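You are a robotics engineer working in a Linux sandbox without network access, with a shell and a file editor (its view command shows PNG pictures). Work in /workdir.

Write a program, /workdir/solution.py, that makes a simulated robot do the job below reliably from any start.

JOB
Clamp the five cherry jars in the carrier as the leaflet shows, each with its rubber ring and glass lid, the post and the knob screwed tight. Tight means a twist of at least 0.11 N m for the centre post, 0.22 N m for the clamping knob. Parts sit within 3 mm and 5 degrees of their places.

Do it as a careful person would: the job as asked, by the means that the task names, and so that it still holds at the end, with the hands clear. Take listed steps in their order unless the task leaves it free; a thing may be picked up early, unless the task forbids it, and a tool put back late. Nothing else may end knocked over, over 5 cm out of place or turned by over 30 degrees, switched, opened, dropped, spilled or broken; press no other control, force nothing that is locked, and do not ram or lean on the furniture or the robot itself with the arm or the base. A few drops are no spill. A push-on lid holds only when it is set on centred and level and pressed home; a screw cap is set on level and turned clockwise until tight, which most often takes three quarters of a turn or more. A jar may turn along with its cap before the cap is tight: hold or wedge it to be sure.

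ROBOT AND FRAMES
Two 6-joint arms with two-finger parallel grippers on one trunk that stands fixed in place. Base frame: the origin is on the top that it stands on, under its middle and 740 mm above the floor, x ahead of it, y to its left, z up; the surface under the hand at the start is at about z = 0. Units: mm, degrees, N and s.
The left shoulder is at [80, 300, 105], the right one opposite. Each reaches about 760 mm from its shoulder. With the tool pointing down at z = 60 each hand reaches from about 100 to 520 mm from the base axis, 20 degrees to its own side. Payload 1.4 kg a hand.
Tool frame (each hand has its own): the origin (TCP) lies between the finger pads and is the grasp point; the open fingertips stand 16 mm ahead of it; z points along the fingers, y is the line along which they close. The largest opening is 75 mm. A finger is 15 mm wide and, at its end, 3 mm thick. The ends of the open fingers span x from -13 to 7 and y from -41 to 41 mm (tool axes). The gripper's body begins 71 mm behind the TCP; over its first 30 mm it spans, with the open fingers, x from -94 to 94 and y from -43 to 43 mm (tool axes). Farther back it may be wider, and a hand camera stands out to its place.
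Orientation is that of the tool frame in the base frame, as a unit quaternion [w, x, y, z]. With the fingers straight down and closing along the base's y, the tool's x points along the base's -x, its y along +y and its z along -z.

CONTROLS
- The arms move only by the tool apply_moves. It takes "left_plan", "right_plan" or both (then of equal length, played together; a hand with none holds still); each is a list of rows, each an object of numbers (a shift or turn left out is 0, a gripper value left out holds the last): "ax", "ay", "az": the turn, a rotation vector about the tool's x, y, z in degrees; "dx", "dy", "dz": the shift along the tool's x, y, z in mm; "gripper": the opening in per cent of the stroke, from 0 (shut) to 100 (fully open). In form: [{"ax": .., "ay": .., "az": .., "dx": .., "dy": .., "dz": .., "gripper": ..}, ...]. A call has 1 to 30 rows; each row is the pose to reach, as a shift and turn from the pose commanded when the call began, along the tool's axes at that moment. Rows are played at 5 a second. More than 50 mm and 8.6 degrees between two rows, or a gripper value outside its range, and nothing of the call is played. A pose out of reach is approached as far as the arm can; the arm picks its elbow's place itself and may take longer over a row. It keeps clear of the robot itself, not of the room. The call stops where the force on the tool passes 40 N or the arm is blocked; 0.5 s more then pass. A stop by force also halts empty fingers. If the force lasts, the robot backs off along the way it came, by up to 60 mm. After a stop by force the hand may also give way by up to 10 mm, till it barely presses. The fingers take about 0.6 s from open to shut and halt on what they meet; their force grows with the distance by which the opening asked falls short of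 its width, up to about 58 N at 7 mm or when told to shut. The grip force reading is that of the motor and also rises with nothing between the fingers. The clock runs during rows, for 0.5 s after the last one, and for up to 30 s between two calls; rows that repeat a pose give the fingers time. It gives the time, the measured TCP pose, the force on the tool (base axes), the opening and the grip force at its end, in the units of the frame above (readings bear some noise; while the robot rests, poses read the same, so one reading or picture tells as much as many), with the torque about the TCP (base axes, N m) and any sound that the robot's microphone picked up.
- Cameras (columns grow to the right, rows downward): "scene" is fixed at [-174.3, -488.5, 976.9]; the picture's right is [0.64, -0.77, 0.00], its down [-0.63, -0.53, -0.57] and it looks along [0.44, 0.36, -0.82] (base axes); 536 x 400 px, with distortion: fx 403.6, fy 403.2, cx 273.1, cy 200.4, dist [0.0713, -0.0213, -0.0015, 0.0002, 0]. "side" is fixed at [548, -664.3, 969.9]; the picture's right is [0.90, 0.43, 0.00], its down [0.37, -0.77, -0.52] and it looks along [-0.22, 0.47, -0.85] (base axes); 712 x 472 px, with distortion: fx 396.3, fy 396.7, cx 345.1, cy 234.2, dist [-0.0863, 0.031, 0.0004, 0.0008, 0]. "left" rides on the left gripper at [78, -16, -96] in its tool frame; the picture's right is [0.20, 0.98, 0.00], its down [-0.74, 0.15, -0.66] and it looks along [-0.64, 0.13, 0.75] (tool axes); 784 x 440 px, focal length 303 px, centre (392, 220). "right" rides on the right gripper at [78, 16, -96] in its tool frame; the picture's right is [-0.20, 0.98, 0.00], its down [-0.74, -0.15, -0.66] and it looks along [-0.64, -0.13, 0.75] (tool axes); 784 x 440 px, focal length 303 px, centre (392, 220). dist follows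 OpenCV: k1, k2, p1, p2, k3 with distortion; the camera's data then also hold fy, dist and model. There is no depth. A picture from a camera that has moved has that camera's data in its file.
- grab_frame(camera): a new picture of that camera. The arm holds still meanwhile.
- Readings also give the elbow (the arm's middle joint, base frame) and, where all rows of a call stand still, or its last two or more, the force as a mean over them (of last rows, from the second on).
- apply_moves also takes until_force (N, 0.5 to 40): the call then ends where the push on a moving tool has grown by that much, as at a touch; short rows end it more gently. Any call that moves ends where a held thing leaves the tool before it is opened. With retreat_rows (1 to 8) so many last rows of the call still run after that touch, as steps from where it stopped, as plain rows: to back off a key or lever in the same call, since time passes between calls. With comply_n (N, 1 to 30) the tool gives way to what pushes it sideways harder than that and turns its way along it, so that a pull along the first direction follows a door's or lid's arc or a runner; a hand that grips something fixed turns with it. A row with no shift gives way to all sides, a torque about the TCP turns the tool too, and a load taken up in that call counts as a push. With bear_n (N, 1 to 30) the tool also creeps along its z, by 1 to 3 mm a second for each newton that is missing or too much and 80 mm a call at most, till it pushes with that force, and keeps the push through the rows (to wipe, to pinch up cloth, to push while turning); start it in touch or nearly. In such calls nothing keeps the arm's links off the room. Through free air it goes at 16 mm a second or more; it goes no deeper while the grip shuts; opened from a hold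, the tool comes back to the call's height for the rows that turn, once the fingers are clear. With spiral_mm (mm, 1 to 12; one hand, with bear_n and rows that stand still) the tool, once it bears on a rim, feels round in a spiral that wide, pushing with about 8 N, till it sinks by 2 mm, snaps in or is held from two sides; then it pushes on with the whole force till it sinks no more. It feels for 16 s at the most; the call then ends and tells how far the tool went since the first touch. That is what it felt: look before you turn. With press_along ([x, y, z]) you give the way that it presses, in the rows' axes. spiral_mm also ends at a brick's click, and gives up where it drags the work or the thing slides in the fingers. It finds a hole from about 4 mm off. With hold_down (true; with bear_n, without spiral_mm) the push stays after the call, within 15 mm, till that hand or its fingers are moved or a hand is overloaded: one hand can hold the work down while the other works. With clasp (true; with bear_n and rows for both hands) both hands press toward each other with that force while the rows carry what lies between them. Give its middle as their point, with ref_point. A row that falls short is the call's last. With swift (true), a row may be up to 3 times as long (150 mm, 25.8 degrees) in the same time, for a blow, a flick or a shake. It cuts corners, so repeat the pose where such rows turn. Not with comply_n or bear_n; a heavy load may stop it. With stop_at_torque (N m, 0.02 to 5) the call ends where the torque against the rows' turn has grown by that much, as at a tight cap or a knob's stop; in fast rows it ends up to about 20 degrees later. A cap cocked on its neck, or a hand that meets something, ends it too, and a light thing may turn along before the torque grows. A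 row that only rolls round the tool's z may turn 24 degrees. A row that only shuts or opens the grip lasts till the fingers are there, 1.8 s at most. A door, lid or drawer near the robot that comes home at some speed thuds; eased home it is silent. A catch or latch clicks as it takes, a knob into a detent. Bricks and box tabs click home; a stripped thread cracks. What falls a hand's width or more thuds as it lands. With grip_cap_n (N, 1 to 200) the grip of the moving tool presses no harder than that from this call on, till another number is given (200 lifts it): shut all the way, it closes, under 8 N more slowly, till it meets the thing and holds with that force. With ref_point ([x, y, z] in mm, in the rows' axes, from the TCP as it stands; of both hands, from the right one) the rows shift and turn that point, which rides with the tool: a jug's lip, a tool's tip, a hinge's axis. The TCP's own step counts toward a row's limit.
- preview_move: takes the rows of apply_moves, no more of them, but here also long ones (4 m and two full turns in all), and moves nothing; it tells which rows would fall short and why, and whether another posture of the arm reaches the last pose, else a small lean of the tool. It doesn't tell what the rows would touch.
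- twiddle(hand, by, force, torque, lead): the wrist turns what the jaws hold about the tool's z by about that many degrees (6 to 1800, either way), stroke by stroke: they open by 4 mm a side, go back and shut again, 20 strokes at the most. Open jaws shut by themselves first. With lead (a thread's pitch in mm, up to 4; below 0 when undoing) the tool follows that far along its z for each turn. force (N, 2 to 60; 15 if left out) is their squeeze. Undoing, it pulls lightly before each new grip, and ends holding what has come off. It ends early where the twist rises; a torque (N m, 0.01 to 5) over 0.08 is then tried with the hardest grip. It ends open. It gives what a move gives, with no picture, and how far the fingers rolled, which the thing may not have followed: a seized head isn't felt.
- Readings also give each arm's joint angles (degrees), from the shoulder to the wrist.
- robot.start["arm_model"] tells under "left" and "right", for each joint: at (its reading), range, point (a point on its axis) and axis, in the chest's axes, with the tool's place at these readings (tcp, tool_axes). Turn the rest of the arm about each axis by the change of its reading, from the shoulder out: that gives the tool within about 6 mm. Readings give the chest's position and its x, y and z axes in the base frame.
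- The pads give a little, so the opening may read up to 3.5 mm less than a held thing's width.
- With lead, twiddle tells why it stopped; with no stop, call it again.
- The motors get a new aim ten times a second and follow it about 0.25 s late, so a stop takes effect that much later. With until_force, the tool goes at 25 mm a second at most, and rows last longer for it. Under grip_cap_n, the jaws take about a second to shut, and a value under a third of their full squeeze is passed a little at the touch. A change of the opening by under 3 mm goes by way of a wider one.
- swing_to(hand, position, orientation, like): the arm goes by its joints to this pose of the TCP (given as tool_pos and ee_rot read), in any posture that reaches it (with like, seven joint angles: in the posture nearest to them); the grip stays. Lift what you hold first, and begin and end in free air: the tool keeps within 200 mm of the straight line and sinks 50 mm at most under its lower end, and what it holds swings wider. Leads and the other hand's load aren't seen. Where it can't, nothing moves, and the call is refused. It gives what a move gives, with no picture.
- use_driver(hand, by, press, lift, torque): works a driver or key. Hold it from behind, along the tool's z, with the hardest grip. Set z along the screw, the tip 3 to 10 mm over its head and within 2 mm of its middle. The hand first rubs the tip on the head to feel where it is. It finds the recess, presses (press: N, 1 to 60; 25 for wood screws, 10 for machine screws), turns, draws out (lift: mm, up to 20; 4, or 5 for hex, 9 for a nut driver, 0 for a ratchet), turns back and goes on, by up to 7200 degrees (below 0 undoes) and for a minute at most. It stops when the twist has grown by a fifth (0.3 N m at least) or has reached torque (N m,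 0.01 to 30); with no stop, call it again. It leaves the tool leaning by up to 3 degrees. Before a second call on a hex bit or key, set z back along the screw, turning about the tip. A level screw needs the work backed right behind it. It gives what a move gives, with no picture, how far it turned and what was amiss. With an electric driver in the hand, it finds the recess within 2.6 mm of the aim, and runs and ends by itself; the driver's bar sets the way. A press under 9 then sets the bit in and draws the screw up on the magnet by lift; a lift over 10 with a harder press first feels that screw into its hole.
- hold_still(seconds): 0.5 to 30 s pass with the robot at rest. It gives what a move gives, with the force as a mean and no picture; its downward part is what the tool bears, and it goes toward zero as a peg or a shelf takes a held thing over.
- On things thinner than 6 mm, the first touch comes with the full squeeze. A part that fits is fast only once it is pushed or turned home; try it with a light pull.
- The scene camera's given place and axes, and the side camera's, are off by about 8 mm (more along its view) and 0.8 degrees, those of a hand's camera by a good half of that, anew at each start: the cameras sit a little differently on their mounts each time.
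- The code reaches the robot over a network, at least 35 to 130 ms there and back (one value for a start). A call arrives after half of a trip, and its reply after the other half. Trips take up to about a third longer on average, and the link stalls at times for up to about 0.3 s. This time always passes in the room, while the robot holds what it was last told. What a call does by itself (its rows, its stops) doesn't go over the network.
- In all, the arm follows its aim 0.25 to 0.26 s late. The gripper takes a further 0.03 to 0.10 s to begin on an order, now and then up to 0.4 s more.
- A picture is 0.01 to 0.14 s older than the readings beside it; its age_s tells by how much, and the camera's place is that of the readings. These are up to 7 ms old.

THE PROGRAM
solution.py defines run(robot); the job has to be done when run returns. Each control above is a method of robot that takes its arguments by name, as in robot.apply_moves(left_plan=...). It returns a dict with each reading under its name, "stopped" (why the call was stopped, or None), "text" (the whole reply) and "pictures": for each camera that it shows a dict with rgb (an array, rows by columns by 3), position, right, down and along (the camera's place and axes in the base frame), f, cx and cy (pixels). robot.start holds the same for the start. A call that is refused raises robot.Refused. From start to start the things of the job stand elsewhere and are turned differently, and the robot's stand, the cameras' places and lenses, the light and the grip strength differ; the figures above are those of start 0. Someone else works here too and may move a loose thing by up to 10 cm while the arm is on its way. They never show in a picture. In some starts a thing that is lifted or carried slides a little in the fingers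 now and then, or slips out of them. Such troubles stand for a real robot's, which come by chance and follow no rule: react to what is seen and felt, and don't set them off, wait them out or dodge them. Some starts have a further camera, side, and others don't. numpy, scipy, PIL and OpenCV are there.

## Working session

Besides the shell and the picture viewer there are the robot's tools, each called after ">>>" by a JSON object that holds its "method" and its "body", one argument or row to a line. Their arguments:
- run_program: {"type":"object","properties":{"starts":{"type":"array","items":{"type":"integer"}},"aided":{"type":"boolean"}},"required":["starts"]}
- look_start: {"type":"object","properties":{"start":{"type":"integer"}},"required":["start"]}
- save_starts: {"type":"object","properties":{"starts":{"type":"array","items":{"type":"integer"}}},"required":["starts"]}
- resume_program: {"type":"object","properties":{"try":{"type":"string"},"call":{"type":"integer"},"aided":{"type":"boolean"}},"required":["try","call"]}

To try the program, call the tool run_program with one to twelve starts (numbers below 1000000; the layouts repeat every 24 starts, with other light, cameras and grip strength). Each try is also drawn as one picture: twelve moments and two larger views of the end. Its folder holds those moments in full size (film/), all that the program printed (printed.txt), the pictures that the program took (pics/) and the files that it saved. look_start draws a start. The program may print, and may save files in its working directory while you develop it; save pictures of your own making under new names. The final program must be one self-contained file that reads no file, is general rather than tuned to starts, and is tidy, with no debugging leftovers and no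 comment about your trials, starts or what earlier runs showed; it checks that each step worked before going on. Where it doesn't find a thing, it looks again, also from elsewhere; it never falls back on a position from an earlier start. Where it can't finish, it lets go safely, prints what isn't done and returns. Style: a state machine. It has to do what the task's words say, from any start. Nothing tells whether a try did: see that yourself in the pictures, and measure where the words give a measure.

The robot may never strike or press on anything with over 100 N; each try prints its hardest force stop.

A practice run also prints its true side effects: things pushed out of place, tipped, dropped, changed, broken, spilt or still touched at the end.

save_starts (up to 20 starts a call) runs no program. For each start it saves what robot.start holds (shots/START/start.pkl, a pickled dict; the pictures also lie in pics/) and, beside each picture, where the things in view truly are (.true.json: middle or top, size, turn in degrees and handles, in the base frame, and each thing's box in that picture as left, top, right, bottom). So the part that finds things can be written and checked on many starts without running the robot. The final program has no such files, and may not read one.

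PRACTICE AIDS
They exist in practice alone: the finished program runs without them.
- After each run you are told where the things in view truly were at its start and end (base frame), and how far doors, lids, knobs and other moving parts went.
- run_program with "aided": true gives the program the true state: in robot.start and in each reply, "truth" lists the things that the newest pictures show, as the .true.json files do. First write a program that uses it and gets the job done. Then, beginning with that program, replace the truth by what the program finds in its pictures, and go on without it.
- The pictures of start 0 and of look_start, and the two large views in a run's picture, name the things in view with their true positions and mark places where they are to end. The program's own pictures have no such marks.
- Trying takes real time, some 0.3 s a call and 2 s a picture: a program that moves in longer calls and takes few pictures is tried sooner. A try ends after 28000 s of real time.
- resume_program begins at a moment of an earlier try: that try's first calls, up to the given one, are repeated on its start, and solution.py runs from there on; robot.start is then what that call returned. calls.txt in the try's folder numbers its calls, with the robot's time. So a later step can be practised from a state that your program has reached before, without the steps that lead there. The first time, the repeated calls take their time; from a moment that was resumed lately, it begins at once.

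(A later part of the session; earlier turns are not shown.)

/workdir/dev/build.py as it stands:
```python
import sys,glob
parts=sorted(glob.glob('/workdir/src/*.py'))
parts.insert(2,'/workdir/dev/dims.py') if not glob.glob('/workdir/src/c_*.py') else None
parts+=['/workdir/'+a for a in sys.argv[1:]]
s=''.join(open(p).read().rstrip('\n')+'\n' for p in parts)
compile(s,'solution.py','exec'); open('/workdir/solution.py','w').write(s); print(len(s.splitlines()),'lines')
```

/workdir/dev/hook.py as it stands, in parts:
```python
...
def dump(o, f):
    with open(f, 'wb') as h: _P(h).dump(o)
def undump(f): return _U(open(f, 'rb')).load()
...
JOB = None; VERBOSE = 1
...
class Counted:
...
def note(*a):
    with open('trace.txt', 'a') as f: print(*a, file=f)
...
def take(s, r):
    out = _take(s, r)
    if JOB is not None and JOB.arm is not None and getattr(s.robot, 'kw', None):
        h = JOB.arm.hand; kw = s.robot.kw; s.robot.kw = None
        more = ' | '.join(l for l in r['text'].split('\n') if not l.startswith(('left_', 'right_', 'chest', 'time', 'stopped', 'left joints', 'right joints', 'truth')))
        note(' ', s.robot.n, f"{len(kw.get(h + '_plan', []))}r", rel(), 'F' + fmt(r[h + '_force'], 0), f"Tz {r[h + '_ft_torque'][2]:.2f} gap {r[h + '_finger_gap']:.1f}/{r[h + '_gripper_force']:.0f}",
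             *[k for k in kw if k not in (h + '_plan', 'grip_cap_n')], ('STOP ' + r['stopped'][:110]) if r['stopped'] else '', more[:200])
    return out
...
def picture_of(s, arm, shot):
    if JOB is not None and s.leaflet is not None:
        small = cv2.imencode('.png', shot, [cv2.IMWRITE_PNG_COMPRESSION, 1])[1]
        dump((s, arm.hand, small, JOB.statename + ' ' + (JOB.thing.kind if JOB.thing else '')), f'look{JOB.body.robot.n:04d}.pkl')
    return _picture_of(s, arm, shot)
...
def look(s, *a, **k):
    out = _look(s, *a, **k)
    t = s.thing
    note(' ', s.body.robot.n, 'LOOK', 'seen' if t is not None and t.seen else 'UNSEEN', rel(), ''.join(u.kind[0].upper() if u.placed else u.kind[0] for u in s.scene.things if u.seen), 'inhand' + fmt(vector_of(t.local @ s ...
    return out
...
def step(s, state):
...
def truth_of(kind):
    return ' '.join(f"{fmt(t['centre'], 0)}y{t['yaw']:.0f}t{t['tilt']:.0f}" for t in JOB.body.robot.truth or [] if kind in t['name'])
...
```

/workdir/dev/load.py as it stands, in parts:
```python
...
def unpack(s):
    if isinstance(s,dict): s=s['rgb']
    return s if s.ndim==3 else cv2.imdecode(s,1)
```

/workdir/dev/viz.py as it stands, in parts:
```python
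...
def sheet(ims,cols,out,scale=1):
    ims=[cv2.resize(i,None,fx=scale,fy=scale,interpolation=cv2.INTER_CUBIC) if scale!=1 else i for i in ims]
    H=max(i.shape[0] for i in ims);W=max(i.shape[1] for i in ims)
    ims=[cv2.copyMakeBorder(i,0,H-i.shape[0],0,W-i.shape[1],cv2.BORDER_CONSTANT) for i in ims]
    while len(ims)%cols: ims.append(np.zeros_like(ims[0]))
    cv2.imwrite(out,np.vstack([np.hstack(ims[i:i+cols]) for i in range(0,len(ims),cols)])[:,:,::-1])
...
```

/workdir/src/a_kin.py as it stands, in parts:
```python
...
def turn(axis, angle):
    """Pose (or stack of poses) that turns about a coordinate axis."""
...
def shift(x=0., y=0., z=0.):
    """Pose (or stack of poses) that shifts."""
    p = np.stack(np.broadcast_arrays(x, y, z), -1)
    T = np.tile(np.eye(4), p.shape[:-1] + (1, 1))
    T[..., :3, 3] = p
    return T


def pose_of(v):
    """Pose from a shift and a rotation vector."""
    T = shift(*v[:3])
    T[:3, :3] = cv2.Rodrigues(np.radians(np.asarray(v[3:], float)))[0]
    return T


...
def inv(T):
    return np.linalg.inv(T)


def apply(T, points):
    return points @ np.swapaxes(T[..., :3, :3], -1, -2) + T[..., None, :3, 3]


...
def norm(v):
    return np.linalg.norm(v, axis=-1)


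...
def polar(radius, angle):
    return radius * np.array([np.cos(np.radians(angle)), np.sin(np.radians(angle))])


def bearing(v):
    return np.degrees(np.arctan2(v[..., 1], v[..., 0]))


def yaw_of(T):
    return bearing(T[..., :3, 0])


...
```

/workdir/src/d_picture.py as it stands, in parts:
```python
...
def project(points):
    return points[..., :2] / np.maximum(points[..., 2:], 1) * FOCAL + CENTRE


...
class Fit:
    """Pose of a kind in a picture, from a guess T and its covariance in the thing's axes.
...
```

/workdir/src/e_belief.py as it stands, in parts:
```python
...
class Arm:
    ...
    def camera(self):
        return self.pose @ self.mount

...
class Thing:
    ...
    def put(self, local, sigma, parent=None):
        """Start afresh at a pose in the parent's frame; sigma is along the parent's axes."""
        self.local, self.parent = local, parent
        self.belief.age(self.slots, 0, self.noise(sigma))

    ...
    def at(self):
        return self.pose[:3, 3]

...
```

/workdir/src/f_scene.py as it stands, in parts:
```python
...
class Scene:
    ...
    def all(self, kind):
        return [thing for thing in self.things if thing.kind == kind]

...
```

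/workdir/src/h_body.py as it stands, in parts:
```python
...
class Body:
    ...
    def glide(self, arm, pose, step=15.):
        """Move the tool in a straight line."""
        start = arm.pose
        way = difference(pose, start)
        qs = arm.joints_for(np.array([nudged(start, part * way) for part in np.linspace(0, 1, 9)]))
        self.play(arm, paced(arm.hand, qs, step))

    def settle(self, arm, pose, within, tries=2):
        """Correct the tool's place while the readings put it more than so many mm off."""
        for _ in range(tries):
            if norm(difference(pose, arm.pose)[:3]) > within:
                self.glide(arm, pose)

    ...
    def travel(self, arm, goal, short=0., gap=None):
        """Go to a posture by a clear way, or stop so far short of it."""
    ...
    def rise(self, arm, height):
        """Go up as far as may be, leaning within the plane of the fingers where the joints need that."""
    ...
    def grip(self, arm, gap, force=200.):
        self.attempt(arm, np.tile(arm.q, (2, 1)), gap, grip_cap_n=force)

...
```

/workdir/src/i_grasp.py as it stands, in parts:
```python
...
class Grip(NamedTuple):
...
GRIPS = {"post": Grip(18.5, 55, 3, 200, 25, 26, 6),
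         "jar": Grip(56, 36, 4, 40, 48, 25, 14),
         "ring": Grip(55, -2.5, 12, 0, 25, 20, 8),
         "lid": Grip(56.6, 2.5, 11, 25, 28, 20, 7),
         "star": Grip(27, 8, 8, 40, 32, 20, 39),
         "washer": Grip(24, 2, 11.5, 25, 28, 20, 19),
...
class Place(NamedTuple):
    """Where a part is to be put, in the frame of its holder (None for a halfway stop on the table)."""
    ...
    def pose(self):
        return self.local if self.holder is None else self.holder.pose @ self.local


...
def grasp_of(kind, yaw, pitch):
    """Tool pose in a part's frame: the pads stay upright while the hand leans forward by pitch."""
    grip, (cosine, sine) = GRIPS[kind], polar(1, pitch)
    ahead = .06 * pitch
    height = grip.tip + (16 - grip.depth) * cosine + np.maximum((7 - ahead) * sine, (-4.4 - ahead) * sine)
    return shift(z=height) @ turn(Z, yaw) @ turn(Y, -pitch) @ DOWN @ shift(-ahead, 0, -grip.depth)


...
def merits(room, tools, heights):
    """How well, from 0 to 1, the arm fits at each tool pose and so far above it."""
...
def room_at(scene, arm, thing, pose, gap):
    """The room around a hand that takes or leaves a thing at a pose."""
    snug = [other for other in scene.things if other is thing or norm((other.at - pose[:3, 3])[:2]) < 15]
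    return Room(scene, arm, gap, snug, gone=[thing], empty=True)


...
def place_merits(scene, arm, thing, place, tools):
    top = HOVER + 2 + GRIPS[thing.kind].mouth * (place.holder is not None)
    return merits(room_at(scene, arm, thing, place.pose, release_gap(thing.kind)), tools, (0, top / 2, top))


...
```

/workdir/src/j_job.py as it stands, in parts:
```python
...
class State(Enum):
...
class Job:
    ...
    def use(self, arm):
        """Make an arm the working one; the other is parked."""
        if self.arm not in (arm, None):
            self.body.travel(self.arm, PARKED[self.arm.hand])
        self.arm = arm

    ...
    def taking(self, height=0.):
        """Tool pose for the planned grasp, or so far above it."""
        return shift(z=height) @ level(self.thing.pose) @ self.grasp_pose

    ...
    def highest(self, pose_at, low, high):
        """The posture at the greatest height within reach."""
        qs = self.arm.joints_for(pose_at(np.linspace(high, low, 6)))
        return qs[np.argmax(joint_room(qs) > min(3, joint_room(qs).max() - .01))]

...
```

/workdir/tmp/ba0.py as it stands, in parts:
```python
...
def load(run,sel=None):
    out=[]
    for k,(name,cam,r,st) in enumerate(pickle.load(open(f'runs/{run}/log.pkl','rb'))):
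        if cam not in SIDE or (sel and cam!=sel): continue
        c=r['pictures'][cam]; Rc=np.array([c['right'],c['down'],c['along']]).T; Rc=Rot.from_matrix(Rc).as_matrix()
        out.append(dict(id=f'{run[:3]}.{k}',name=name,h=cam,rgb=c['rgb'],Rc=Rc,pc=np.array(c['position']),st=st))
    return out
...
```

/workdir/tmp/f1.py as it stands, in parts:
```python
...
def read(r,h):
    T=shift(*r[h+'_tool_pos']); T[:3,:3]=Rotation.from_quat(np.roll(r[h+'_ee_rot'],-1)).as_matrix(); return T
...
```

>>> {"method": "run_program", "body": {
  "starts": [33,27],
  "aided": true
}}

```text
start 33: the program ran to its end; ended at 109 s after 55 calls; force stops 0; side effects: none; picture: runs/017_start33/film.png
truly, at the start (base frame, mm): jar carrier middle [325.0, 50.0, 11.0], turned -90.0 degrees; cherry jar middle [126.0, 168.0, 38.0], turned -33.0 degrees; rubber ring middle [467.0, 485.0, 18.0], turned -175.0 degrees; glass lid middle [288.0, -297.0, 7.0], turned 110.0 degrees; cherry jar middle [145.0, 6.0, 38.0], turned -73.0 degrees; rubber ring middle [474.0, 406.0, 18.0], turned -175.0 degrees; glass lid middle [240.0, -129.0, 7.0], turned -31.0 degrees; cherry jar middle [299.0, 470.0, 38.0], turned 126.0 degrees; rubber ring middle [480.0, 326.0, 18.0], turned -175.0 degrees; glass lid middle [255.0, -416.0, 7.0], turned -123.0 degrees; cherry jar middle [239.0, 221.0, 38.0], turned 130.0 degrees; rubber ring middle [487.0, 246.0, 18.0], turned -175.0 degrees; glass lid middle [363.0, -190.0, 7.0], turned -112.0 degrees; cherry jar middle [385.0, 255.0, 38.0], turned -19.0 degrees; rubber ring middle [493.0, 166.0, 18.0], turned -175.0 degrees; glass lid middle [530.0, -406.0, 7.0], turned 82.0 degrees
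truly, at the end (base frame, mm): jar carrier middle [325.0, 50.0, 11.0], turned -90.0 degrees; cherry jar middle [126.0, 168.0, 38.0], turned -33.0 degrees; rubber ring middle [468.0, 485.0, 18.0], turned -175.0 degrees; glass lid middle [288.0, -297.0, 7.0], turned 110.0 degrees; cherry jar middle [145.0, 6.0, 38.0], turned -73.0 degrees; rubber ring middle [477.0, 405.0, 18.0], turned 175.0 degrees; glass lid middle [240.0, -129.0, 7.0], turned -31.0 degrees; cherry jar middle [299.0, 470.0, 38.0], turned 126.0 degrees; rubber ring middle [480.0, 326.0, 18.0], turned -175.0 degrees; glass lid middle [255.0, -416.0, 7.0], turned -123.0 degrees; cherry jar middle [239.0, 221.0, 38.0], turned 130.0 degrees; rubber ring middle [487.0, 246.0, 18.0], turned -175.0 degrees; glass lid middle [363.0, -190.0, 7.0], turned -112.0 degrees; cherry jar middle [385.0, 255.0, 38.0], turned -19.0 degrees; rubber ring middle [493.0, 166.0, 18.0], turned -175.0 degrees; glass lid middle [530.0, -406.0, 7.0], turned 82.0 degrees
Trouble in the step 'grasp': the ring is not in the hand

start 27: the program ran to its end; ended at 111 s after 55 calls; force stops 0; side effects: none; picture: runs/017_start27/film.png
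truly, at the start (base frame, mm): jar carrier middle [200.0, -98.0, 11.0], turned 96.0 degrees; cherry jar middle [182.0, 85.0, 38.0], turned 93.0 degrees; rubber ring middle [423.0, 326.0, 18.0], turned 176.0 degrees; glass lid middle [317.0, -538.0, 7.0], turned -46.0 degrees; cherry jar middle [284.0, 166.0, 38.0], turned 177.0 degrees; rubber ring middle [418.0, 246.0, 18.0], turned 176.0 degrees; glass lid middle [572.0, -601.0, 7.0], turned -96.0 degrees; cherry jar middle [283.0, 79.0, 38.0], turned -80.0 degrees; rubber ring middle [413.0, 166.0, 18.0], turned 176.0 degrees; glass lid middle [286.0, -433.0, 7.0], turned -105.0 degrees; cherry jar middle [83.0, 135.0, 38.0], turned 37.0 degrees; rubber ring middle [407.0, 86.0, 18.0], turned 176.0 degrees; glass lid middle [329.0, -295.0, 7.0], turned -54.0 degrees; cherry jar middle [282.0, 353.0, 38.0], turned -113.0 degrees; rubber ring middle [402.0, 6.0, 18.0], turned 176.0 degrees; glass lid middle [371.0, -163.0, 7.0], turned -109.0 degrees
truly, at the end (base frame, mm): jar carrier middle [200.0, -98.0, 11.0], turned 96.0 degrees; cherry jar middle [182.0, 85.0, 38.0], turned 93.0 degrees; rubber ring middle [423.0, 325.0, 18.0], turned 176.0 degrees; glass lid middle [317.0, -538.0, 7.0], turned -46.0 degrees; cherry jar middle [284.0, 166.0, 38.0], turned 177.0 degrees; rubber ring middle [419.0, 245.0, 18.0], turned 175.0 degrees; glass lid middle [572.0, -601.0, 7.0], turned -96.0 degrees; cherry jar middle [283.0, 79.0, 38.0], turned -80.0 degrees; rubber ring middle [412.0, 166.0, 18.0], turned 176.0 degrees; glass lid middle [286.0, -433.0, 7.0], turned -105.0 degrees; cherry jar middle [83.0, 135.0, 38.0], turned 37.0 degrees; rubber ring middle [407.0, 86.0, 18.0], turned 176.0 degrees; glass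 lid middle [329.0, -295.0, 7.0], turned -54.0 degrees; cherry jar middle [282.0, 353.0, 38.0], turned -113.0 degrees; rubber ring middle [402.0, 6.0, 18.0], turned 176.0 degrees; glass lid middle [371.0, -163.0, 7.0], turned -109.0 degrees
Trouble in the step 'grasp': the ring is not in the hand
```

```bash
cd /workdir; cut -c1-190 runs/017_start33/trace.txt | sed -n '7,18p'; cut -c1-190 runs/017_start27/trace.txt | sed -n '7,18p';  timeout 100 python dev/show.py 017_start33 52,55 2 "(260,60,530,260)"; cp tmp/a.png tmp/b.png;  timeout 100 python dev/show.py 017_start27 52,55 2 "(260,60,530,260)"; python -c "
import cv2,numpy as np; cv2.imwrite('tmp/a.png',np.vstack([cv2.imread('tmp/b.png')[:,:1080],cv2.imread('tmp/a.png')[:,:1080]]))"
```

```text
  48 LOOK seen hand[0.8 0.9 40.2 -0.0 -0.1 -0.1] crJrr 
48 GRASP ring  t=102 cpu=18
  49 6r hand[-0.9 -1.0 10.1 0.0 0.2 -0.2] F[0 0 1] Tz 0.02 gap 75.0/0  
  50 LOOK seen hand[-1.2 -0.2 10.0 0.0 0.1 -0.1] rJrr 
  51 4r hand[0.4 -0.2 -0.6 -0.1 0.1 -0.1] F[-1 0 1] Tz 0.03 gap 75.0/0  
  52 LOOK seen hand[0.2 0.0 0.0 0.0 0.1 0.0] rJrr 
  53 2r hand[0.4 -0.3 -0.4 0.1 0.0 0.0] F[-0 0 1] Tz 0.03 gap 55.0/0  
  54 5r rel[-331.5 -403.4 -31.0] tilt 0.2 yaw 5 F[-1 -0 -2] Tz 0.00 gap 55.0/0  
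  55 LOOK seen rel[-332.9 -402.1 -49.4] tilt 0.2 yaw 3 rJrr inhand[1.0 0.3 17.4 0.3 -0.2 2.0]
TROUBLE the ring is not in the hand
55 RECOVER ring  t=109 cpu=18
[468 485 18]y-175t0 [477 405 18]y175t0 [480 326 18]y-175t0 [487 246 18]y-175t0 [493 166 18]y-175t0
  48 LOOK seen hand[0.7 -0.3 39.9 0.2 -0.4 0.2] lJJrrr 
48 GRASP ring  t=103 cpu=18
  49 6r hand[-0.0 0.2 10.6 0.0 -0.0 -0.1] F[-1 -1 1] Tz -0.02 gap 75.0/0  
  50 LOOK seen hand[0.2 -0.7 10.5 0.1 -0.0 -0.2] JJrrr 
  51 4r hand[-0.7 0.1 -0.5 -0.0 0.0 -0.2] F[-2 -1 1] Tz 0.03 gap 75.0/0  
  52 LOOK seen hand[-0.9 -0.0 -0.8 0.1 0.1 -0.2] JJrrr 
  53 2r hand[-0.7 0.0 -1.3 0.1 0.2 -0.4] F[-3 1 1] Tz 0.00 gap 55.2/1  
  54 5r rel[-139.8 -167.0 -31.1] tilt 0.0 yaw -4 F[0 -0 -1] Tz -0.01 gap 55.0/0  
  55 LOOK seen rel[-140.9 -166.5 -50.1] tilt 0.7 yaw -5 JJrrrr inhand[1.1 0.5 17.3 -0.2 -0.8 0.7]
TROUBLE the ring is not in the hand
55 RECOVER ring  t=110 cpu=19
[423 325 18]y176t0 [419 245 18]y175t0 [412 166 18]y176t0 [407 86 18]y176t0 [402 6 18]y176t0
['0052', '0055']
['0052', '0055']
```

View /workdir/tmp/a.png

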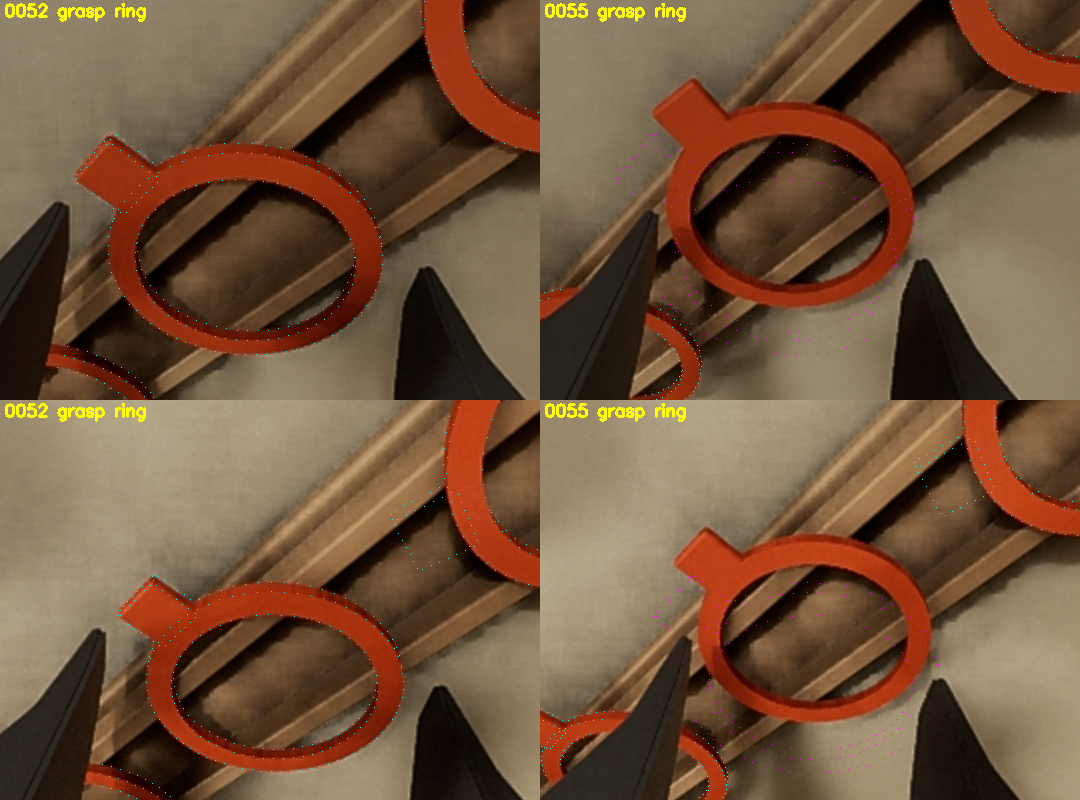

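```bash
cd /workdir; cat > dev/x.py <<'E'
def run(robot):
    global JOB
    start={50:33,-98:27}[int(robot.start['truth'][0]['centre'][1])]
    job,n,_=undump(f'/workdir/runs/017_start{start}/ck0044_choose.pkl'); job.body.robot=Counted(robot,n); job.body.take(robot.start); JOB=job
    sc,b=job.scene,job.body
    GRIPS['ring']=Grip(5.5,-.5,14,8,25,20,8)
    try:
      jars=[j for j in sc.all('jar')]; 
      for trial,(force,tilt,off) in enumerate([(8,0,(0,0)),(20,8,(0,0)),(8,8,(1.5,0)),(8,0,(1.2,0))]):
        best=None
        for t in [t for t in sc.all('ring') if not t.placed]:
            arm=sc.arms['left']
            for side in (1,-1):
              for phi in (180,150,210,45,-45):
                g=turn(Z,phi)@shift(25.75)@turn(Z,90*side)@grasp_of('ring',0.,0.)
                m=merits(room_at(sc,arm,t,t.pose,24),(t.pose@g)[None],(0,20,30))[0]
                if best is None or m>best[0]: best=(m,t,g)
        m,t,g=best; job.use(arm); job.thing,job.grasp_pose,job.place=t,g,Place(None,t.pose)
        note('TRIAL',force,tilt,off)
        job.step(State.APPROACH); job.statename='grasp'
        for h in (10,0): b.glide(arm,job.taking(h),8); job.look(t)
        b.settle(arm,job.taking(),1)
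        b.grip(arm,0,force)
        t.put(inv(arm.pose)@t.pose,[1,1,.8,4,2,3],arm); arm.held=t
        b.rise(arm,20); job.look(t)
        best=None
        for jar in jars:
            for yaw in range(0,360,30):
                pl=Place(jar,shift(z=65)@turn(Z,yaw))
                m=place_merits(sc,arm,t,pl,(pl.pose@inv(t.local))[None])[0]
                if best is None or m>best[0]: best=(m,pl)
        job.place=best[1]; jars.remove(best[1].holder); job.turn=0; job.statename='carry'
        for short in (90,0):
            b.travel(arm,job.highest(job.placing,22,35),short); job.look(t)
        phi=bearing(inv(t.local)[:3,3]+inv(t.local)[:3,2]*14)
        def hook(h,out): return job.place.pose@turn(Z,phi)@shift(25.75-out,off[0],h)@turn(Y,-tilt)@shift(-25.75)@turn(Z,-phi)@inv(t.local)
        for h,out in ((22,0),(14,1.5*(tilt>0)),(10.5,1.5*(tilt>0))):
            b.glide(arm,hook(h,out),4); job.look(t)
        if tilt: b.glide(arm,hook(10,-1),3); job.look(t)
        b.grip(arm,16); t.put(job.place.local@shift(z=1),[1,1,3,3,3,3],job.place.holder); arm.held=None
        b.rise(arm,25); job.look(t); t.placed=True
        note(truth_of('ring')); note(truth_of('cherry'))
    except Exception: note(traceback.format_exc())
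    pickle.dump(b.robot.log,open('log.pkl','wb'))
E
python dev/build.py dev/hook.py dev/x.py
```

```text
1970 lines
```

>>> {"method": "resume_program", "body": {
  "try": "017_start33",
  "call": 44,
  "aided": true
}}

```text
start 33: the program ran to its end; ended at 216 s after 104 calls; force stops 0; side effects: none; picture: runs/018_start33/film.png
truly, at the start (base frame, mm): jar carrier middle [325.0, 50.0, 11.0], turned -90.0 degrees; cherry jar middle [126.0, 168.0, 38.0], turned -33.0 degrees; rubber ring middle [467.0, 485.0, 18.0], turned -175.0 degrees; glass lid middle [288.0, -297.0, 7.0], turned 110.0 degrees; cherry jar middle [145.0, 6.0, 38.0], turned -73.0 degrees; rubber ring middle [474.0, 406.0, 18.0], turned -175.0 degrees; glass lid middle [240.0, -129.0, 7.0], turned -31.0 degrees; cherry jar middle [299.0, 470.0, 38.0], turned 126.0 degrees; rubber ring middle [480.0, 326.0, 18.0], turned -175.0 degrees; glass lid middle [255.0, -416.0, 7.0], turned -123.0 degrees; cherry jar middle [239.0, 221.0, 38.0], turned 130.0 degrees; rubber ring middle [487.0, 246.0, 18.0], turned -175.0 degrees; glass lid middle [363.0, -190.0, 7.0], turned -112.0 degrees; cherry jar middle [385.0, 255.0, 38.0], turned -19.0 degrees; rubber ring middle [493.0, 166.0, 18.0], turned -175.0 degrees; glass lid middle [530.0, -406.0, 7.0], turned 82.0 degrees
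truly, at the end (base frame, mm): jar carrier middle [325.0, 50.0, 11.0], turned -90.0 degrees; cherry jar middle [126.0, 168.0, 38.0], turned -33.0 degrees; rubber ring middle [121.0, 169.0, 68.0], turned 180.0 degrees; glass lid middle [288.0, -297.0, 7.0], turned 110.0 degrees; cherry jar middle [145.0, 6.0, 38.0], turned -73.0 degrees; rubber ring middle [299.0, 471.0, 74.0], turned -151.0 degrees; glass lid middle [240.0, -129.0, 7.0], turned -31.0 degrees; cherry jar middle [299.0, 470.0, 38.0], turned 126.0 degrees; rubber ring middle [383.0, 252.0, 68.0], turned -151.0 degrees; glass lid middle [255.0, -416.0, 7.0], turned -123.0 degrees; cherry jar middle [237.0, 222.0, 38.0], turned 130.0 degrees; rubber ring middle [241.0, 223.0, 68.0], turned 29.0 degrees; glass lid middle [363.0, -190.0, 7.0], turned -112.0 degrees; cherry jar middle [387.0, 254.0, 38.0], turned -19.0 degrees; rubber ring middle [493.0, 167.0, 18.0], turned -176.0 degrees; glass lid middle [530.0, -406.0, 7.0], turned 82.0 degrees
```

```bash
cd /workdir; grep -v "APPROACH\|hand\[.* [0-9]*[0-9][0-9]\.[0-9] .*\] F" runs/018_start33/trace.txt | cut -c1-150
```

```text
TRIAL 8 0 (0, 0)
  46 LOOK seen hand[-38.4 51.2 107.7 1.6 -9.7 26.1] crrrjrr 
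  48 LOOK seen hand[-1.2 1.1 41.7 -0.2 0.0 -0.0] rrrjr 
  49 6r hand[-0.3 -1.5 9.8 -0.1 0.3 -0.3] F[0 1 1] Tz -0.03 gap 29.0/0  
  50 LOOK seen hand[-0.4 -1.0 10.2 -0.2 0.6 -0.3] rrjr 
  51 4r hand[-1.1 -0.8 -3.0 -0.1 0.4 -0.0] F[3 1 0] Tz -0.03 gap 29.0/0  
  52 LOOK seen hand[-1.1 -1.2 -4.0 -0.1 0.4 0.0] rrjr 
  53 3r hand[0.4 -0.1 -0.8 -0.1 -0.2 0.0] F[3 0 0] Tz 0.02 gap 29.0/0  
  54 2r hand[1.1 -0.0 1.3 0.1 -0.5 0.0] F[-0 0 1] Tz -0.01 gap 5.8/10  
  55 5r rel[0.4 -0.1 18.6] tilt 0.1 yaw -0 F[-2 -1 -2] Tz 0.01 gap 5.8/9  
  56 LOOK seen rel[1.2 -0.1 18.7] tilt 0.9 yaw -0 rr inhand[0.2 0.7 1.9 1.1 -0.1 -0.2]
  57 7r rel[-42.8 72.0 35.7] tilt 0.4 yaw -5 F[2 1 1] Tz -0.04 gap 5.8/9  
  58 LOOK seen rel[-39.6 72.6 35.1] tilt 0.5 yaw -5 cjrr inhand[0.3 0.7 1.8 1.1 -0.1 -0.2]
  59 6r rel[-0.2 0.8 36.5] tilt 0.5 yaw 1 F[2 1 1] Tz 0.01 gap 5.8/10  
  60 LOOK seen rel[1.2 1.3 35.7] tilt 0.6 yaw 1 crr inhand[0.3 0.7 1.7 1.1 -0.1 -0.2]
  61 6r rel[0.8 -0.2 22.0] tilt 0.2 yaw -0 F[2 0 1] Tz 0.03 gap 5.8/9  
  62 LOOK seen rel[1.7 0.5 22.1] tilt 0.1 yaw 0 crr inhand[0.3 0.7 1.7 1.0 -0.0 -0.2]
  63 5r rel[-1.3 -0.6 15.4] tilt 0.2 yaw 0 F[1 -1 0] Tz 0.00 gap 5.8/10  
  64 LOOK seen rel[-0.9 -0.4 15.4] tilt 0.3 yaw 0 crrj inhand[0.3 0.7 1.7 1.0 -0.0 -0.2]
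  65 4r rel[-0.6 -0.3 10.2] tilt 0.3 yaw 0 F[-0 -1 0] Tz 0.01 gap 5.8/10  
  66 LOOK seen rel[-0.3 -0.4 9.9] tilt 0.5 yaw 0 rrj inhand[0.3 0.7 1.6 1.0 -0.0 -0.2]
  67 2r rel[0.2 -0.5 9.6] tilt 0.2 yaw 0 F[-0 -1 -0] Tz -0.01 gap 15.8/0  
  68 5r rel[0.0 0.0 1.0] tilt 0.0 yaw 0 F[-1 -1 -1] Tz 0.02 gap 15.8/0  
  69 LOOK seen rel[0.0 -0.7 4.7] tilt 12.7 yaw 1 crrrj 
[473 486 18]y-176t0 [299 471 74]y-151t13 [484 326 18]y-176t0 [489 247 18]y-176t0 [494 167 18]y-177t0
[126 168 38]y-33t0 [145 6 38]y-73t0 [299 470 38]y126t0 [239 221 38]y130t0 [385 255 38]y-19t0
TRIAL 20 8 (0, 0)
  71 LOOK seen hand[-67.0 58.7 68.9 0.3 -0.2 -38.1] rrRr 
  73 LOOK seen hand[0.5 2.4 40.9 0.1 -0.4 0.1] rrr 
  75 LOOK seen hand[-1.5 -0.7 11.1 0.0 0.3 0.3] rr 
  76 4r hand[0.7 -0.3 0.2 0.0 0.2 -0.1] F[-4 -0 3] Tz -0.01 gap 29.5/0  
  77 LOOK seen hand[0.7 -0.3 0.8 -0.0 0.1 -0.1] rr 
  78 3r hand[0.5 -0.4 0.4 -0.3 -0.3 -0.1] F[4 2 9] Tz -0.02 gap 29.8/0  
  79 2r hand[-1.4 -2.3 0.9 -1.2 0.1 0.1] F[-2 -1 4] Tz 0.00 gap 5.2/20  
  80 5r rel[-4.1 -1.2 15.6] tilt 0.5 yaw -0 F[-2 -2 -1] Tz -0.01 gap 5.2/19  
  81 LOOK seen rel[-0.7 2.5 16.4] tilt 0.5 yaw -11 rrr inhand[-4.5 0.2 0.1 -0.0 -0.4 11.7]
  82 6r rel[-65.3 4.8 39.2] tilt 0.2 yaw -19 F[4 1 1] Tz -0.04 gap 5.2/19  
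  83 LOOK seen rel[-64.7 4.8 38.4] tilt 0.4 yaw -19 rrR inhand[-4.5 0.2 0.1 -0.1 -0.4 11.8]
  84 7r rel[1.0 -0.1 37.7] tilt 0.3 yaw -1 F[3 0 0] Tz -0.02 gap 5.2/20  
  85 LOOK seen rel[1.8 0.3 38.4] tilt 0.1 yaw 0 rrr inhand[-4.6 0.2 0.1 -0.0 -0.4 11.9]
  86 14r rel[-1.1 0.5 18.7] tilt 7.1 yaw 0 F[-1 0 1] Tz 0.02 gap 5.2/19  
  87 LOOK seen rel[-5.2 1.4 18.9] tilt 6.9 yaw 0 rrjrj inhand[-4.6 0.2 0.2 -0.0 -0.4 11.9]
  88 5r rel[-0.6 0.3 10.6] tilt 8.4 yaw 0 F[-0 -0 1] Tz 0.02 gap 5.2/20  
  89 LOOK seen rel[-0.8 -0.4 10.6] tilt 8.3 yaw 0 rrjrj inhand[-4.6 0.2 0.2 0.0 -0.4 12.0]
  90 3r rel[-0.1 -0.5 7.6] tilt 8.4 yaw 0 F[2 1 4] Tz -0.02 gap 5.2/19  
  91 LOOK seen rel[0.0 -0.3 7.6] tilt 8.3 yaw 0 rrrj inhand[-4.6 0.2 0.2 0.1 -0.3 12.0]
  92 3r rel[0.2 -0.2 7.5] tilt 7.8 yaw 0 F[4 2 8] Tz 0.01 gap 5.2/19  
  93 LOOK seen rel[0.2 -0.3 7.6] tilt 7.7 yaw 0 rrrj inhand[-4.7 0.2 0.2 0.1 -0.3 12.0]
  94 2r rel[2.4 -1.0 7.8] tilt 8.3 yaw 0 F[2 0 10] Tz 0.01 gap 16.2/0  
  95 5r rel[-0.0 -0.0 1.0] tilt 0.0 yaw 0 F[-0 0 -1] Tz -0.02 gap 16.2/0  
  96 LOOK seen rel[-0.6 1.9 1.4] tilt 0.9 yaw 0 rrrj 
[475 487 18]y-177t0 [299 471 74]y-151t13 [383 252 68]y-151t0 [489 248 18]y-177t0 [493 168 18]y-177t0
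[126 168 38]y-33t0 [145 6 38]y-73t0 [299 470 38]y126t0 [239 221 38]y130t0 [387 254 38]y-19t0
TRIAL 8 8 (1.5, 0)
  98 LOOK seen hand[-55.2 -12.5 99.0 -6.5 0.4 12.3] rrRjRrj 
  100 LOOK seen hand[0.7 0.5 40.4 -0.5 -0.2 0.9] rrRrj 
  102 LOOK seen hand[1.1 0.0 10.7 0.1 -0.1 -0.2] rrRr 
  103 4r hand[0.0 0.5 0.7 0.2 0.3 -0.3] F[-0 1 3] Tz -0.03 gap 29.2/0  
  104 LOOK seen hand[0.2 0.1 1.1 0.2 0.3 -0.3] rrRr 
  105 3r hand[-0.0 -0.6 0.8 -0.0 -0.4 -0.3] F[2 1 4] Tz -0.02 gap 29.2/0  
  106 3r hand[0.1 -0.2 0.5 0.0 -0.2 -0.1] F[-2 0 4] Tz -0.01 gap 29.2/0  
  107 2r hand[-1.4 -0.3 0.4 -0.5 0.4 0.2] F[2 0 7] Tz 0.03 gap 5.0/8  
  108 5r rel[-3.1 0.6 15.5] tilt 0.3 yaw -0 F[-2 1 -1] Tz -0.01 gap 5.0/8  
  109 LOOK seen rel[-0.5 2.0 15.9] tilt 1.3 yaw -6 rrRrj inhand[-1.6 0.8 0.2 0.9 -1.1 5.7]
  110 30r rel[26.8 -66.9 97.2] tilt 17.2 yaw 23 F[1 -0 2] Tz 0.04 gap 5.0/8  
  111 LOOK seen rel[25.6 -68.3 95.8] tilt 17.4 yaw 23 clljkrrR inhand[-1.6 0.8 0.3 0.8 -1.2 5.6]
  112 8r rel[0.4 2.1 36.7] tilt 0.4 yaw -0 F[0 -1 -0] Tz 0.00 gap 5.0/9  
  113 LOOK seen rel[-1.3 -1.6 36.0] tilt 0.4 yaw -0 cjrrR inhand[-1.6 0.7 0.3 0.8 -1.2 5.6]
  114 14r rel[0.7 3.8 18.4] tilt 7.2 yaw 0 F[0 -0 1] Tz 0.03 gap 5.0/9  
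  115 LOOK seen rel[0.4 3.3 18.2] tilt 7.2 yaw 0 cjrrR inhand[-1.6 0.8 0.3 0.8 -1.2 5.5]
  116 4r rel[-0.3 2.3 10.8] tilt 7.9 yaw 0 F[1 -0 1] Tz -0.03 gap 5.0/8  
  117 LOOK seen rel[-0.4 1.7 10.9] tilt 7.9 yaw 0 crrR inhand[-1.6 0.7 0.3 0.7 -1.2 5.5]
  118 4r rel[0.1 2.0 7.1] tilt 8.2 yaw 0 F[0 -0 1] Tz 0.04 gap 5.0/8  
  119 LOOK seen rel[-0.0 1.9 7.0] tilt 8.3 yaw 0 crrR inhand[-1.6 0.7 0.3 0.7 -1.2 5.5]
  120 3r rel[2.1 1.5 7.1] tilt 8.2 yaw 1 F[-2 0 4] Tz 0.03 gap 5.0/8  
  121 LOOK seen rel[1.4 1.1 7.0] tilt 8.2 yaw 0 crrR inhand[-1.5 0.8 0.3 0.7 -1.2 5.5]
  122 2r rel[2.4 0.1 7.6] tilt 8.3 yaw 0 F[-1 -1 3] Tz 0.01 gap 16.2/0  
  123 5r rel[-0.0 -0.0 1.0] tilt 0.0 yaw 0 F[-0 -0 -1] Tz 0.02 gap 16.0/0  
  124 LOOK seen rel[-0.5 2.3 0.3] tilt 0.6 yaw -0 cljrrR 
[474 488 18]y-176t0 [299 471 74]y-151t13 [383 252 68]y-151t0 [241 223 68]y29t0 [493 169 18]y-177t0
[126 168 38]y-33t0 [145 6 38]y-73t0 [299 470 38]y126t0 [237 222 38]y130t0 [387 254 38]y-19t0
TRIAL 8 0 (1.2, 0)
  126 LOOK seen hand[-10.0 -80.7 68.6 1.2 -1.4 -11.7] crRr 
  128 LOOK seen hand[-3.4 1.9 41.0 0.2 0.2 0.4] rjr 
  130 LOOK seen hand[-1.5 1.4 12.1 -0.0 0.1 0.3] rr 
  131 4r hand[0.0 0.1 0.4 0.2 0.2 -0.2] F[1 0 4] Tz -0.03 gap 29.0/0  
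  132 LOOK seen hand[-0.2 -0.2 0.7 0.3 0.3 -0.2] r 
  133 2r hand[-0.5 0.2 0.8 0.4 0.3 -0.2] F[-4 -1 2] Tz 0.01 gap 4.0/9  
  134 5r rel[-1.9 -0.0 15.6] tilt 0.2 yaw -0 F[0 -1 -1] Tz -0.01 gap 4.0/9  
  135 LOOK seen rel[-1.0 -0.3 15.3] tilt 0.2 yaw 0 rr inhand[0.2 -0.5 0.7 0.2 -0.7 -0.4]
  136 21r rel[-75.0 10.8 73.6] tilt 5.5 yaw -1 F[1 -1 -0] Tz 0.00 gap 4.0/9  
  137 LOOK seen rel[-75.5 10.3 73.5] tilt 5.4 yaw -1 clljjrRRr inhand[0.2 -0.6 0.7 0.2 -0.7 -0.4]
  138 5r rel[1.0 -0.2 34.4] tilt 0.1 yaw 0 F[1 -1 1] Tz 0.01 gap 4.0/8  
  139 LOOK seen rel[0.4 -0.7 34.5] tilt 0.1 yaw -0 ljjrRRjrj inhand[0.2 -0.6 0.6 0.2 -0.7 -0.3]
  140 6r rel[-0.7 1.9 23.2] tilt 0.2 yaw 0 F[-0 0 2] Tz -0.01 gap 4.0/9  
  141 LOOK seen rel[-1.3 1.8 23.0] tilt 0.2 yaw 0 cljjrRRjr inhand[0.3 -0.6 0.5 0.3 -0.6 -0.3]
  142 5r rel[-0.9 1.2 13.8] tilt 0.3 yaw 0 F[1 0 -0] Tz -0.04 gap 4.0/9  
  143 LOOK seen rel[-1.2 1.2 13.9] tilt 0.2 yaw 0 ljjrRRrj inhand[0.3 -0.6 0.5 0.3 -0.6 -0.2]
  144 3r rel[-0.8 0.4 10.3] tilt 0.2 yaw 0 F[2 -1 1] Tz 0.01 gap 4.0/9  
  145 LOOK seen rel[-0.7 0.0 10.3] tilt 0.3 yaw 0 ljjrRRjr inhand[0.3 -0.6 0.5 0.3 -0.6 -0.2]
  146 2r rel[-1.0 -0.2 10.0] tilt 0.3 yaw 0 F[-0 1 -1] Tz 0.04 gap 16.0/0  
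  147 5r rel[0.0 0.0 1.0] tilt 0.0 yaw -0 F[0 0 -1] Tz -0.01 gap 16.0/0  
  148 LOOK seen rel[-0.2 0.0 0.4] tilt 0.3 yaw 0 cjjrRRjr 
[121 169 68]y180t0 [299 471 74]y-151t13 [383 252 68]y-151t0 [241 223 68]y29t0 [493 167 18]y-176t0
[126 168 38]y-33t0 [145 6 38]y-73t0 [299 470 38]y126t0 [237 222 38]y130t0 [387 254 38]y-19t0
```

```bash
cd /workdir; cat > tmp/j4.py <<'E'
exec(open('dev/load.py').read())
ims=[]
for n in (96,124,148):
    sc,h,s,tag=undump(f'runs/018_start33/look{n:04d}.pkl'); s=unpack(s); arm=sc.arms[h]; pic=sc.picture_of(arm,s)
    t=min([t for t in sc.all('ring') if t.parent is not None],key=lambda t:norm(t.at-arm.pose[:3,3])); jar=t.parent
    view=inv(arm.camera)
    f=Fit(pic,'ring',view@t.pose,np.diag([2,2,2,.01,.01,3])**2); T=view@t.pose@pose_of(f.step)
    print(n,f.step,f.edge,f.colour,f.agreement,(inv(jar.pose)@arm.camera@T)[:3,3])
    c=project(T[:3,3]); k=4.2; S=540
    M=np.array([[k,0,S/2-k*c[0]],[0,k,S/2-k*c[1]+40]])
    im=cv2.warpAffine(s,M,(S,S),flags=cv2.INTER_CUBIC); im=(255*(im/255.)**.6).astype('uint8'); raw=im.copy()
    for r,z,col in ((22,8.5,(0,255,255)),(19.5,8.5,(255,255,0)),(28,0,(0,255,0)),(28,-66.5,(0,0,255)),(25.6,-4,(255,0,255))):
        p=project(apply(T,np.c_[polar(r,np.arange(0,360,8.)).T,np.full(45,z)]))@M[:,:2].T+M[:,2]
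        for q in p: cv2.circle(im,tuple(np.round(q).astype(int).tolist()),1,col,-1)
    ims.append(np.vstack([raw,im]))
sheet(ims,3,'tmp/a.png')
E
timeout 100 python tmp/j4.py
```

```text
96 [-0.9   1.14  0.24  0.   -0.   -0.13] 0.8454791437749629 0.8385912 0.7242990654205608 [ 1.35 -0.53 66.24]
124 [-0.47  2.61 -0.98 -0.   -0.   -0.22] 0.8462948400880583 0.7796448 0.7857142857142857 [-1.72  2.03 65.02]
148 [ 0.13 -0.51 -0.83  0.   -0.    0.69] 0.8332243886566536 0.8169163 0.7298578199052133 [-0.13  0.51 65.17]
```

View /workdir/tmp/a.png

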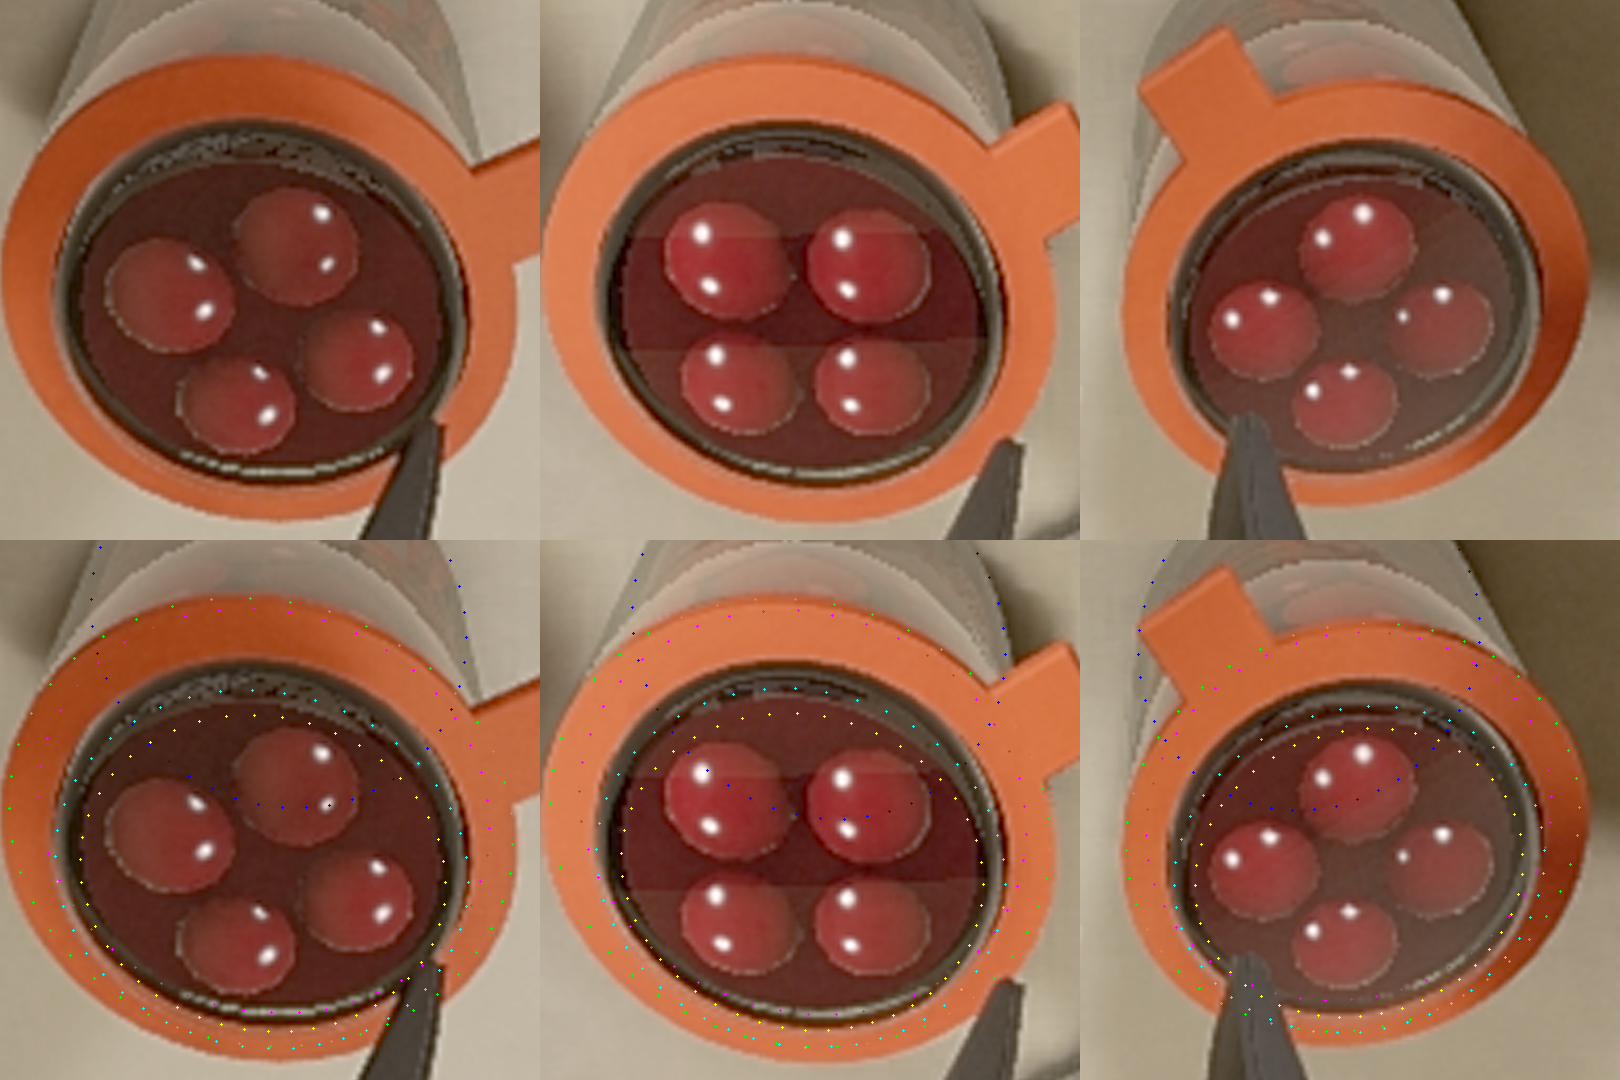

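```bash
cd /workdir; cat > tmp/r1.py <<'E'
exec(open('dev/load.py').read())
for f in ['runs/017_start27/ck0044_choose.pkl','runs/017_start27/ck0055_recover.pkl','runs/017_start33/ck0044_choose.pkl']:
    sc=undump(f)[0].scene; print([f"{t.at[0]:.0f},{t.at[1]:.0f}:{yaw_of(t.pose):.0f}" for t in sc.all('ring')])
for f in sorted(glob.glob('tmp/scene*.pkl')):
    sc=undump(f); print(f[-6:-4],[f"{yaw_of(t.pose)%360:.0f}" for t in sc.all('ring')])
E
timeout 100 python tmp/r1.py
```

```text
['410,6:-107', '415,86:176', '420,166:176', '425,246:176', '430,326:-109']
['409,6:-107', '415,86:176', '420,166:176', '427,245:175', '430,325:-109']
['498,169:-175', '491,248:-175', '484,328:-175', '476,408:-175', '469,487:-175']
24 ['176', '176', '176', '176', '176']
27 ['253', '176', '176', '176', '253']
28 ['180', '180', '180', '180', '180']
29 ['187', '187', '187', '187', '187']
30 ['180', '180', '180', '52', '180']
33 ['185', '185', '185', '185', '185']
37 ['181', '181', '182', '181', '181']
38 ['185', '185', '185', '185', '185']
40 ['257', '180', '180', '181', '180']
42 ['178', '178', '178', '179', '179']
44 ['177', '177', '177', '177', '177']
46 ['190', '190', '190', '190', '190']
```

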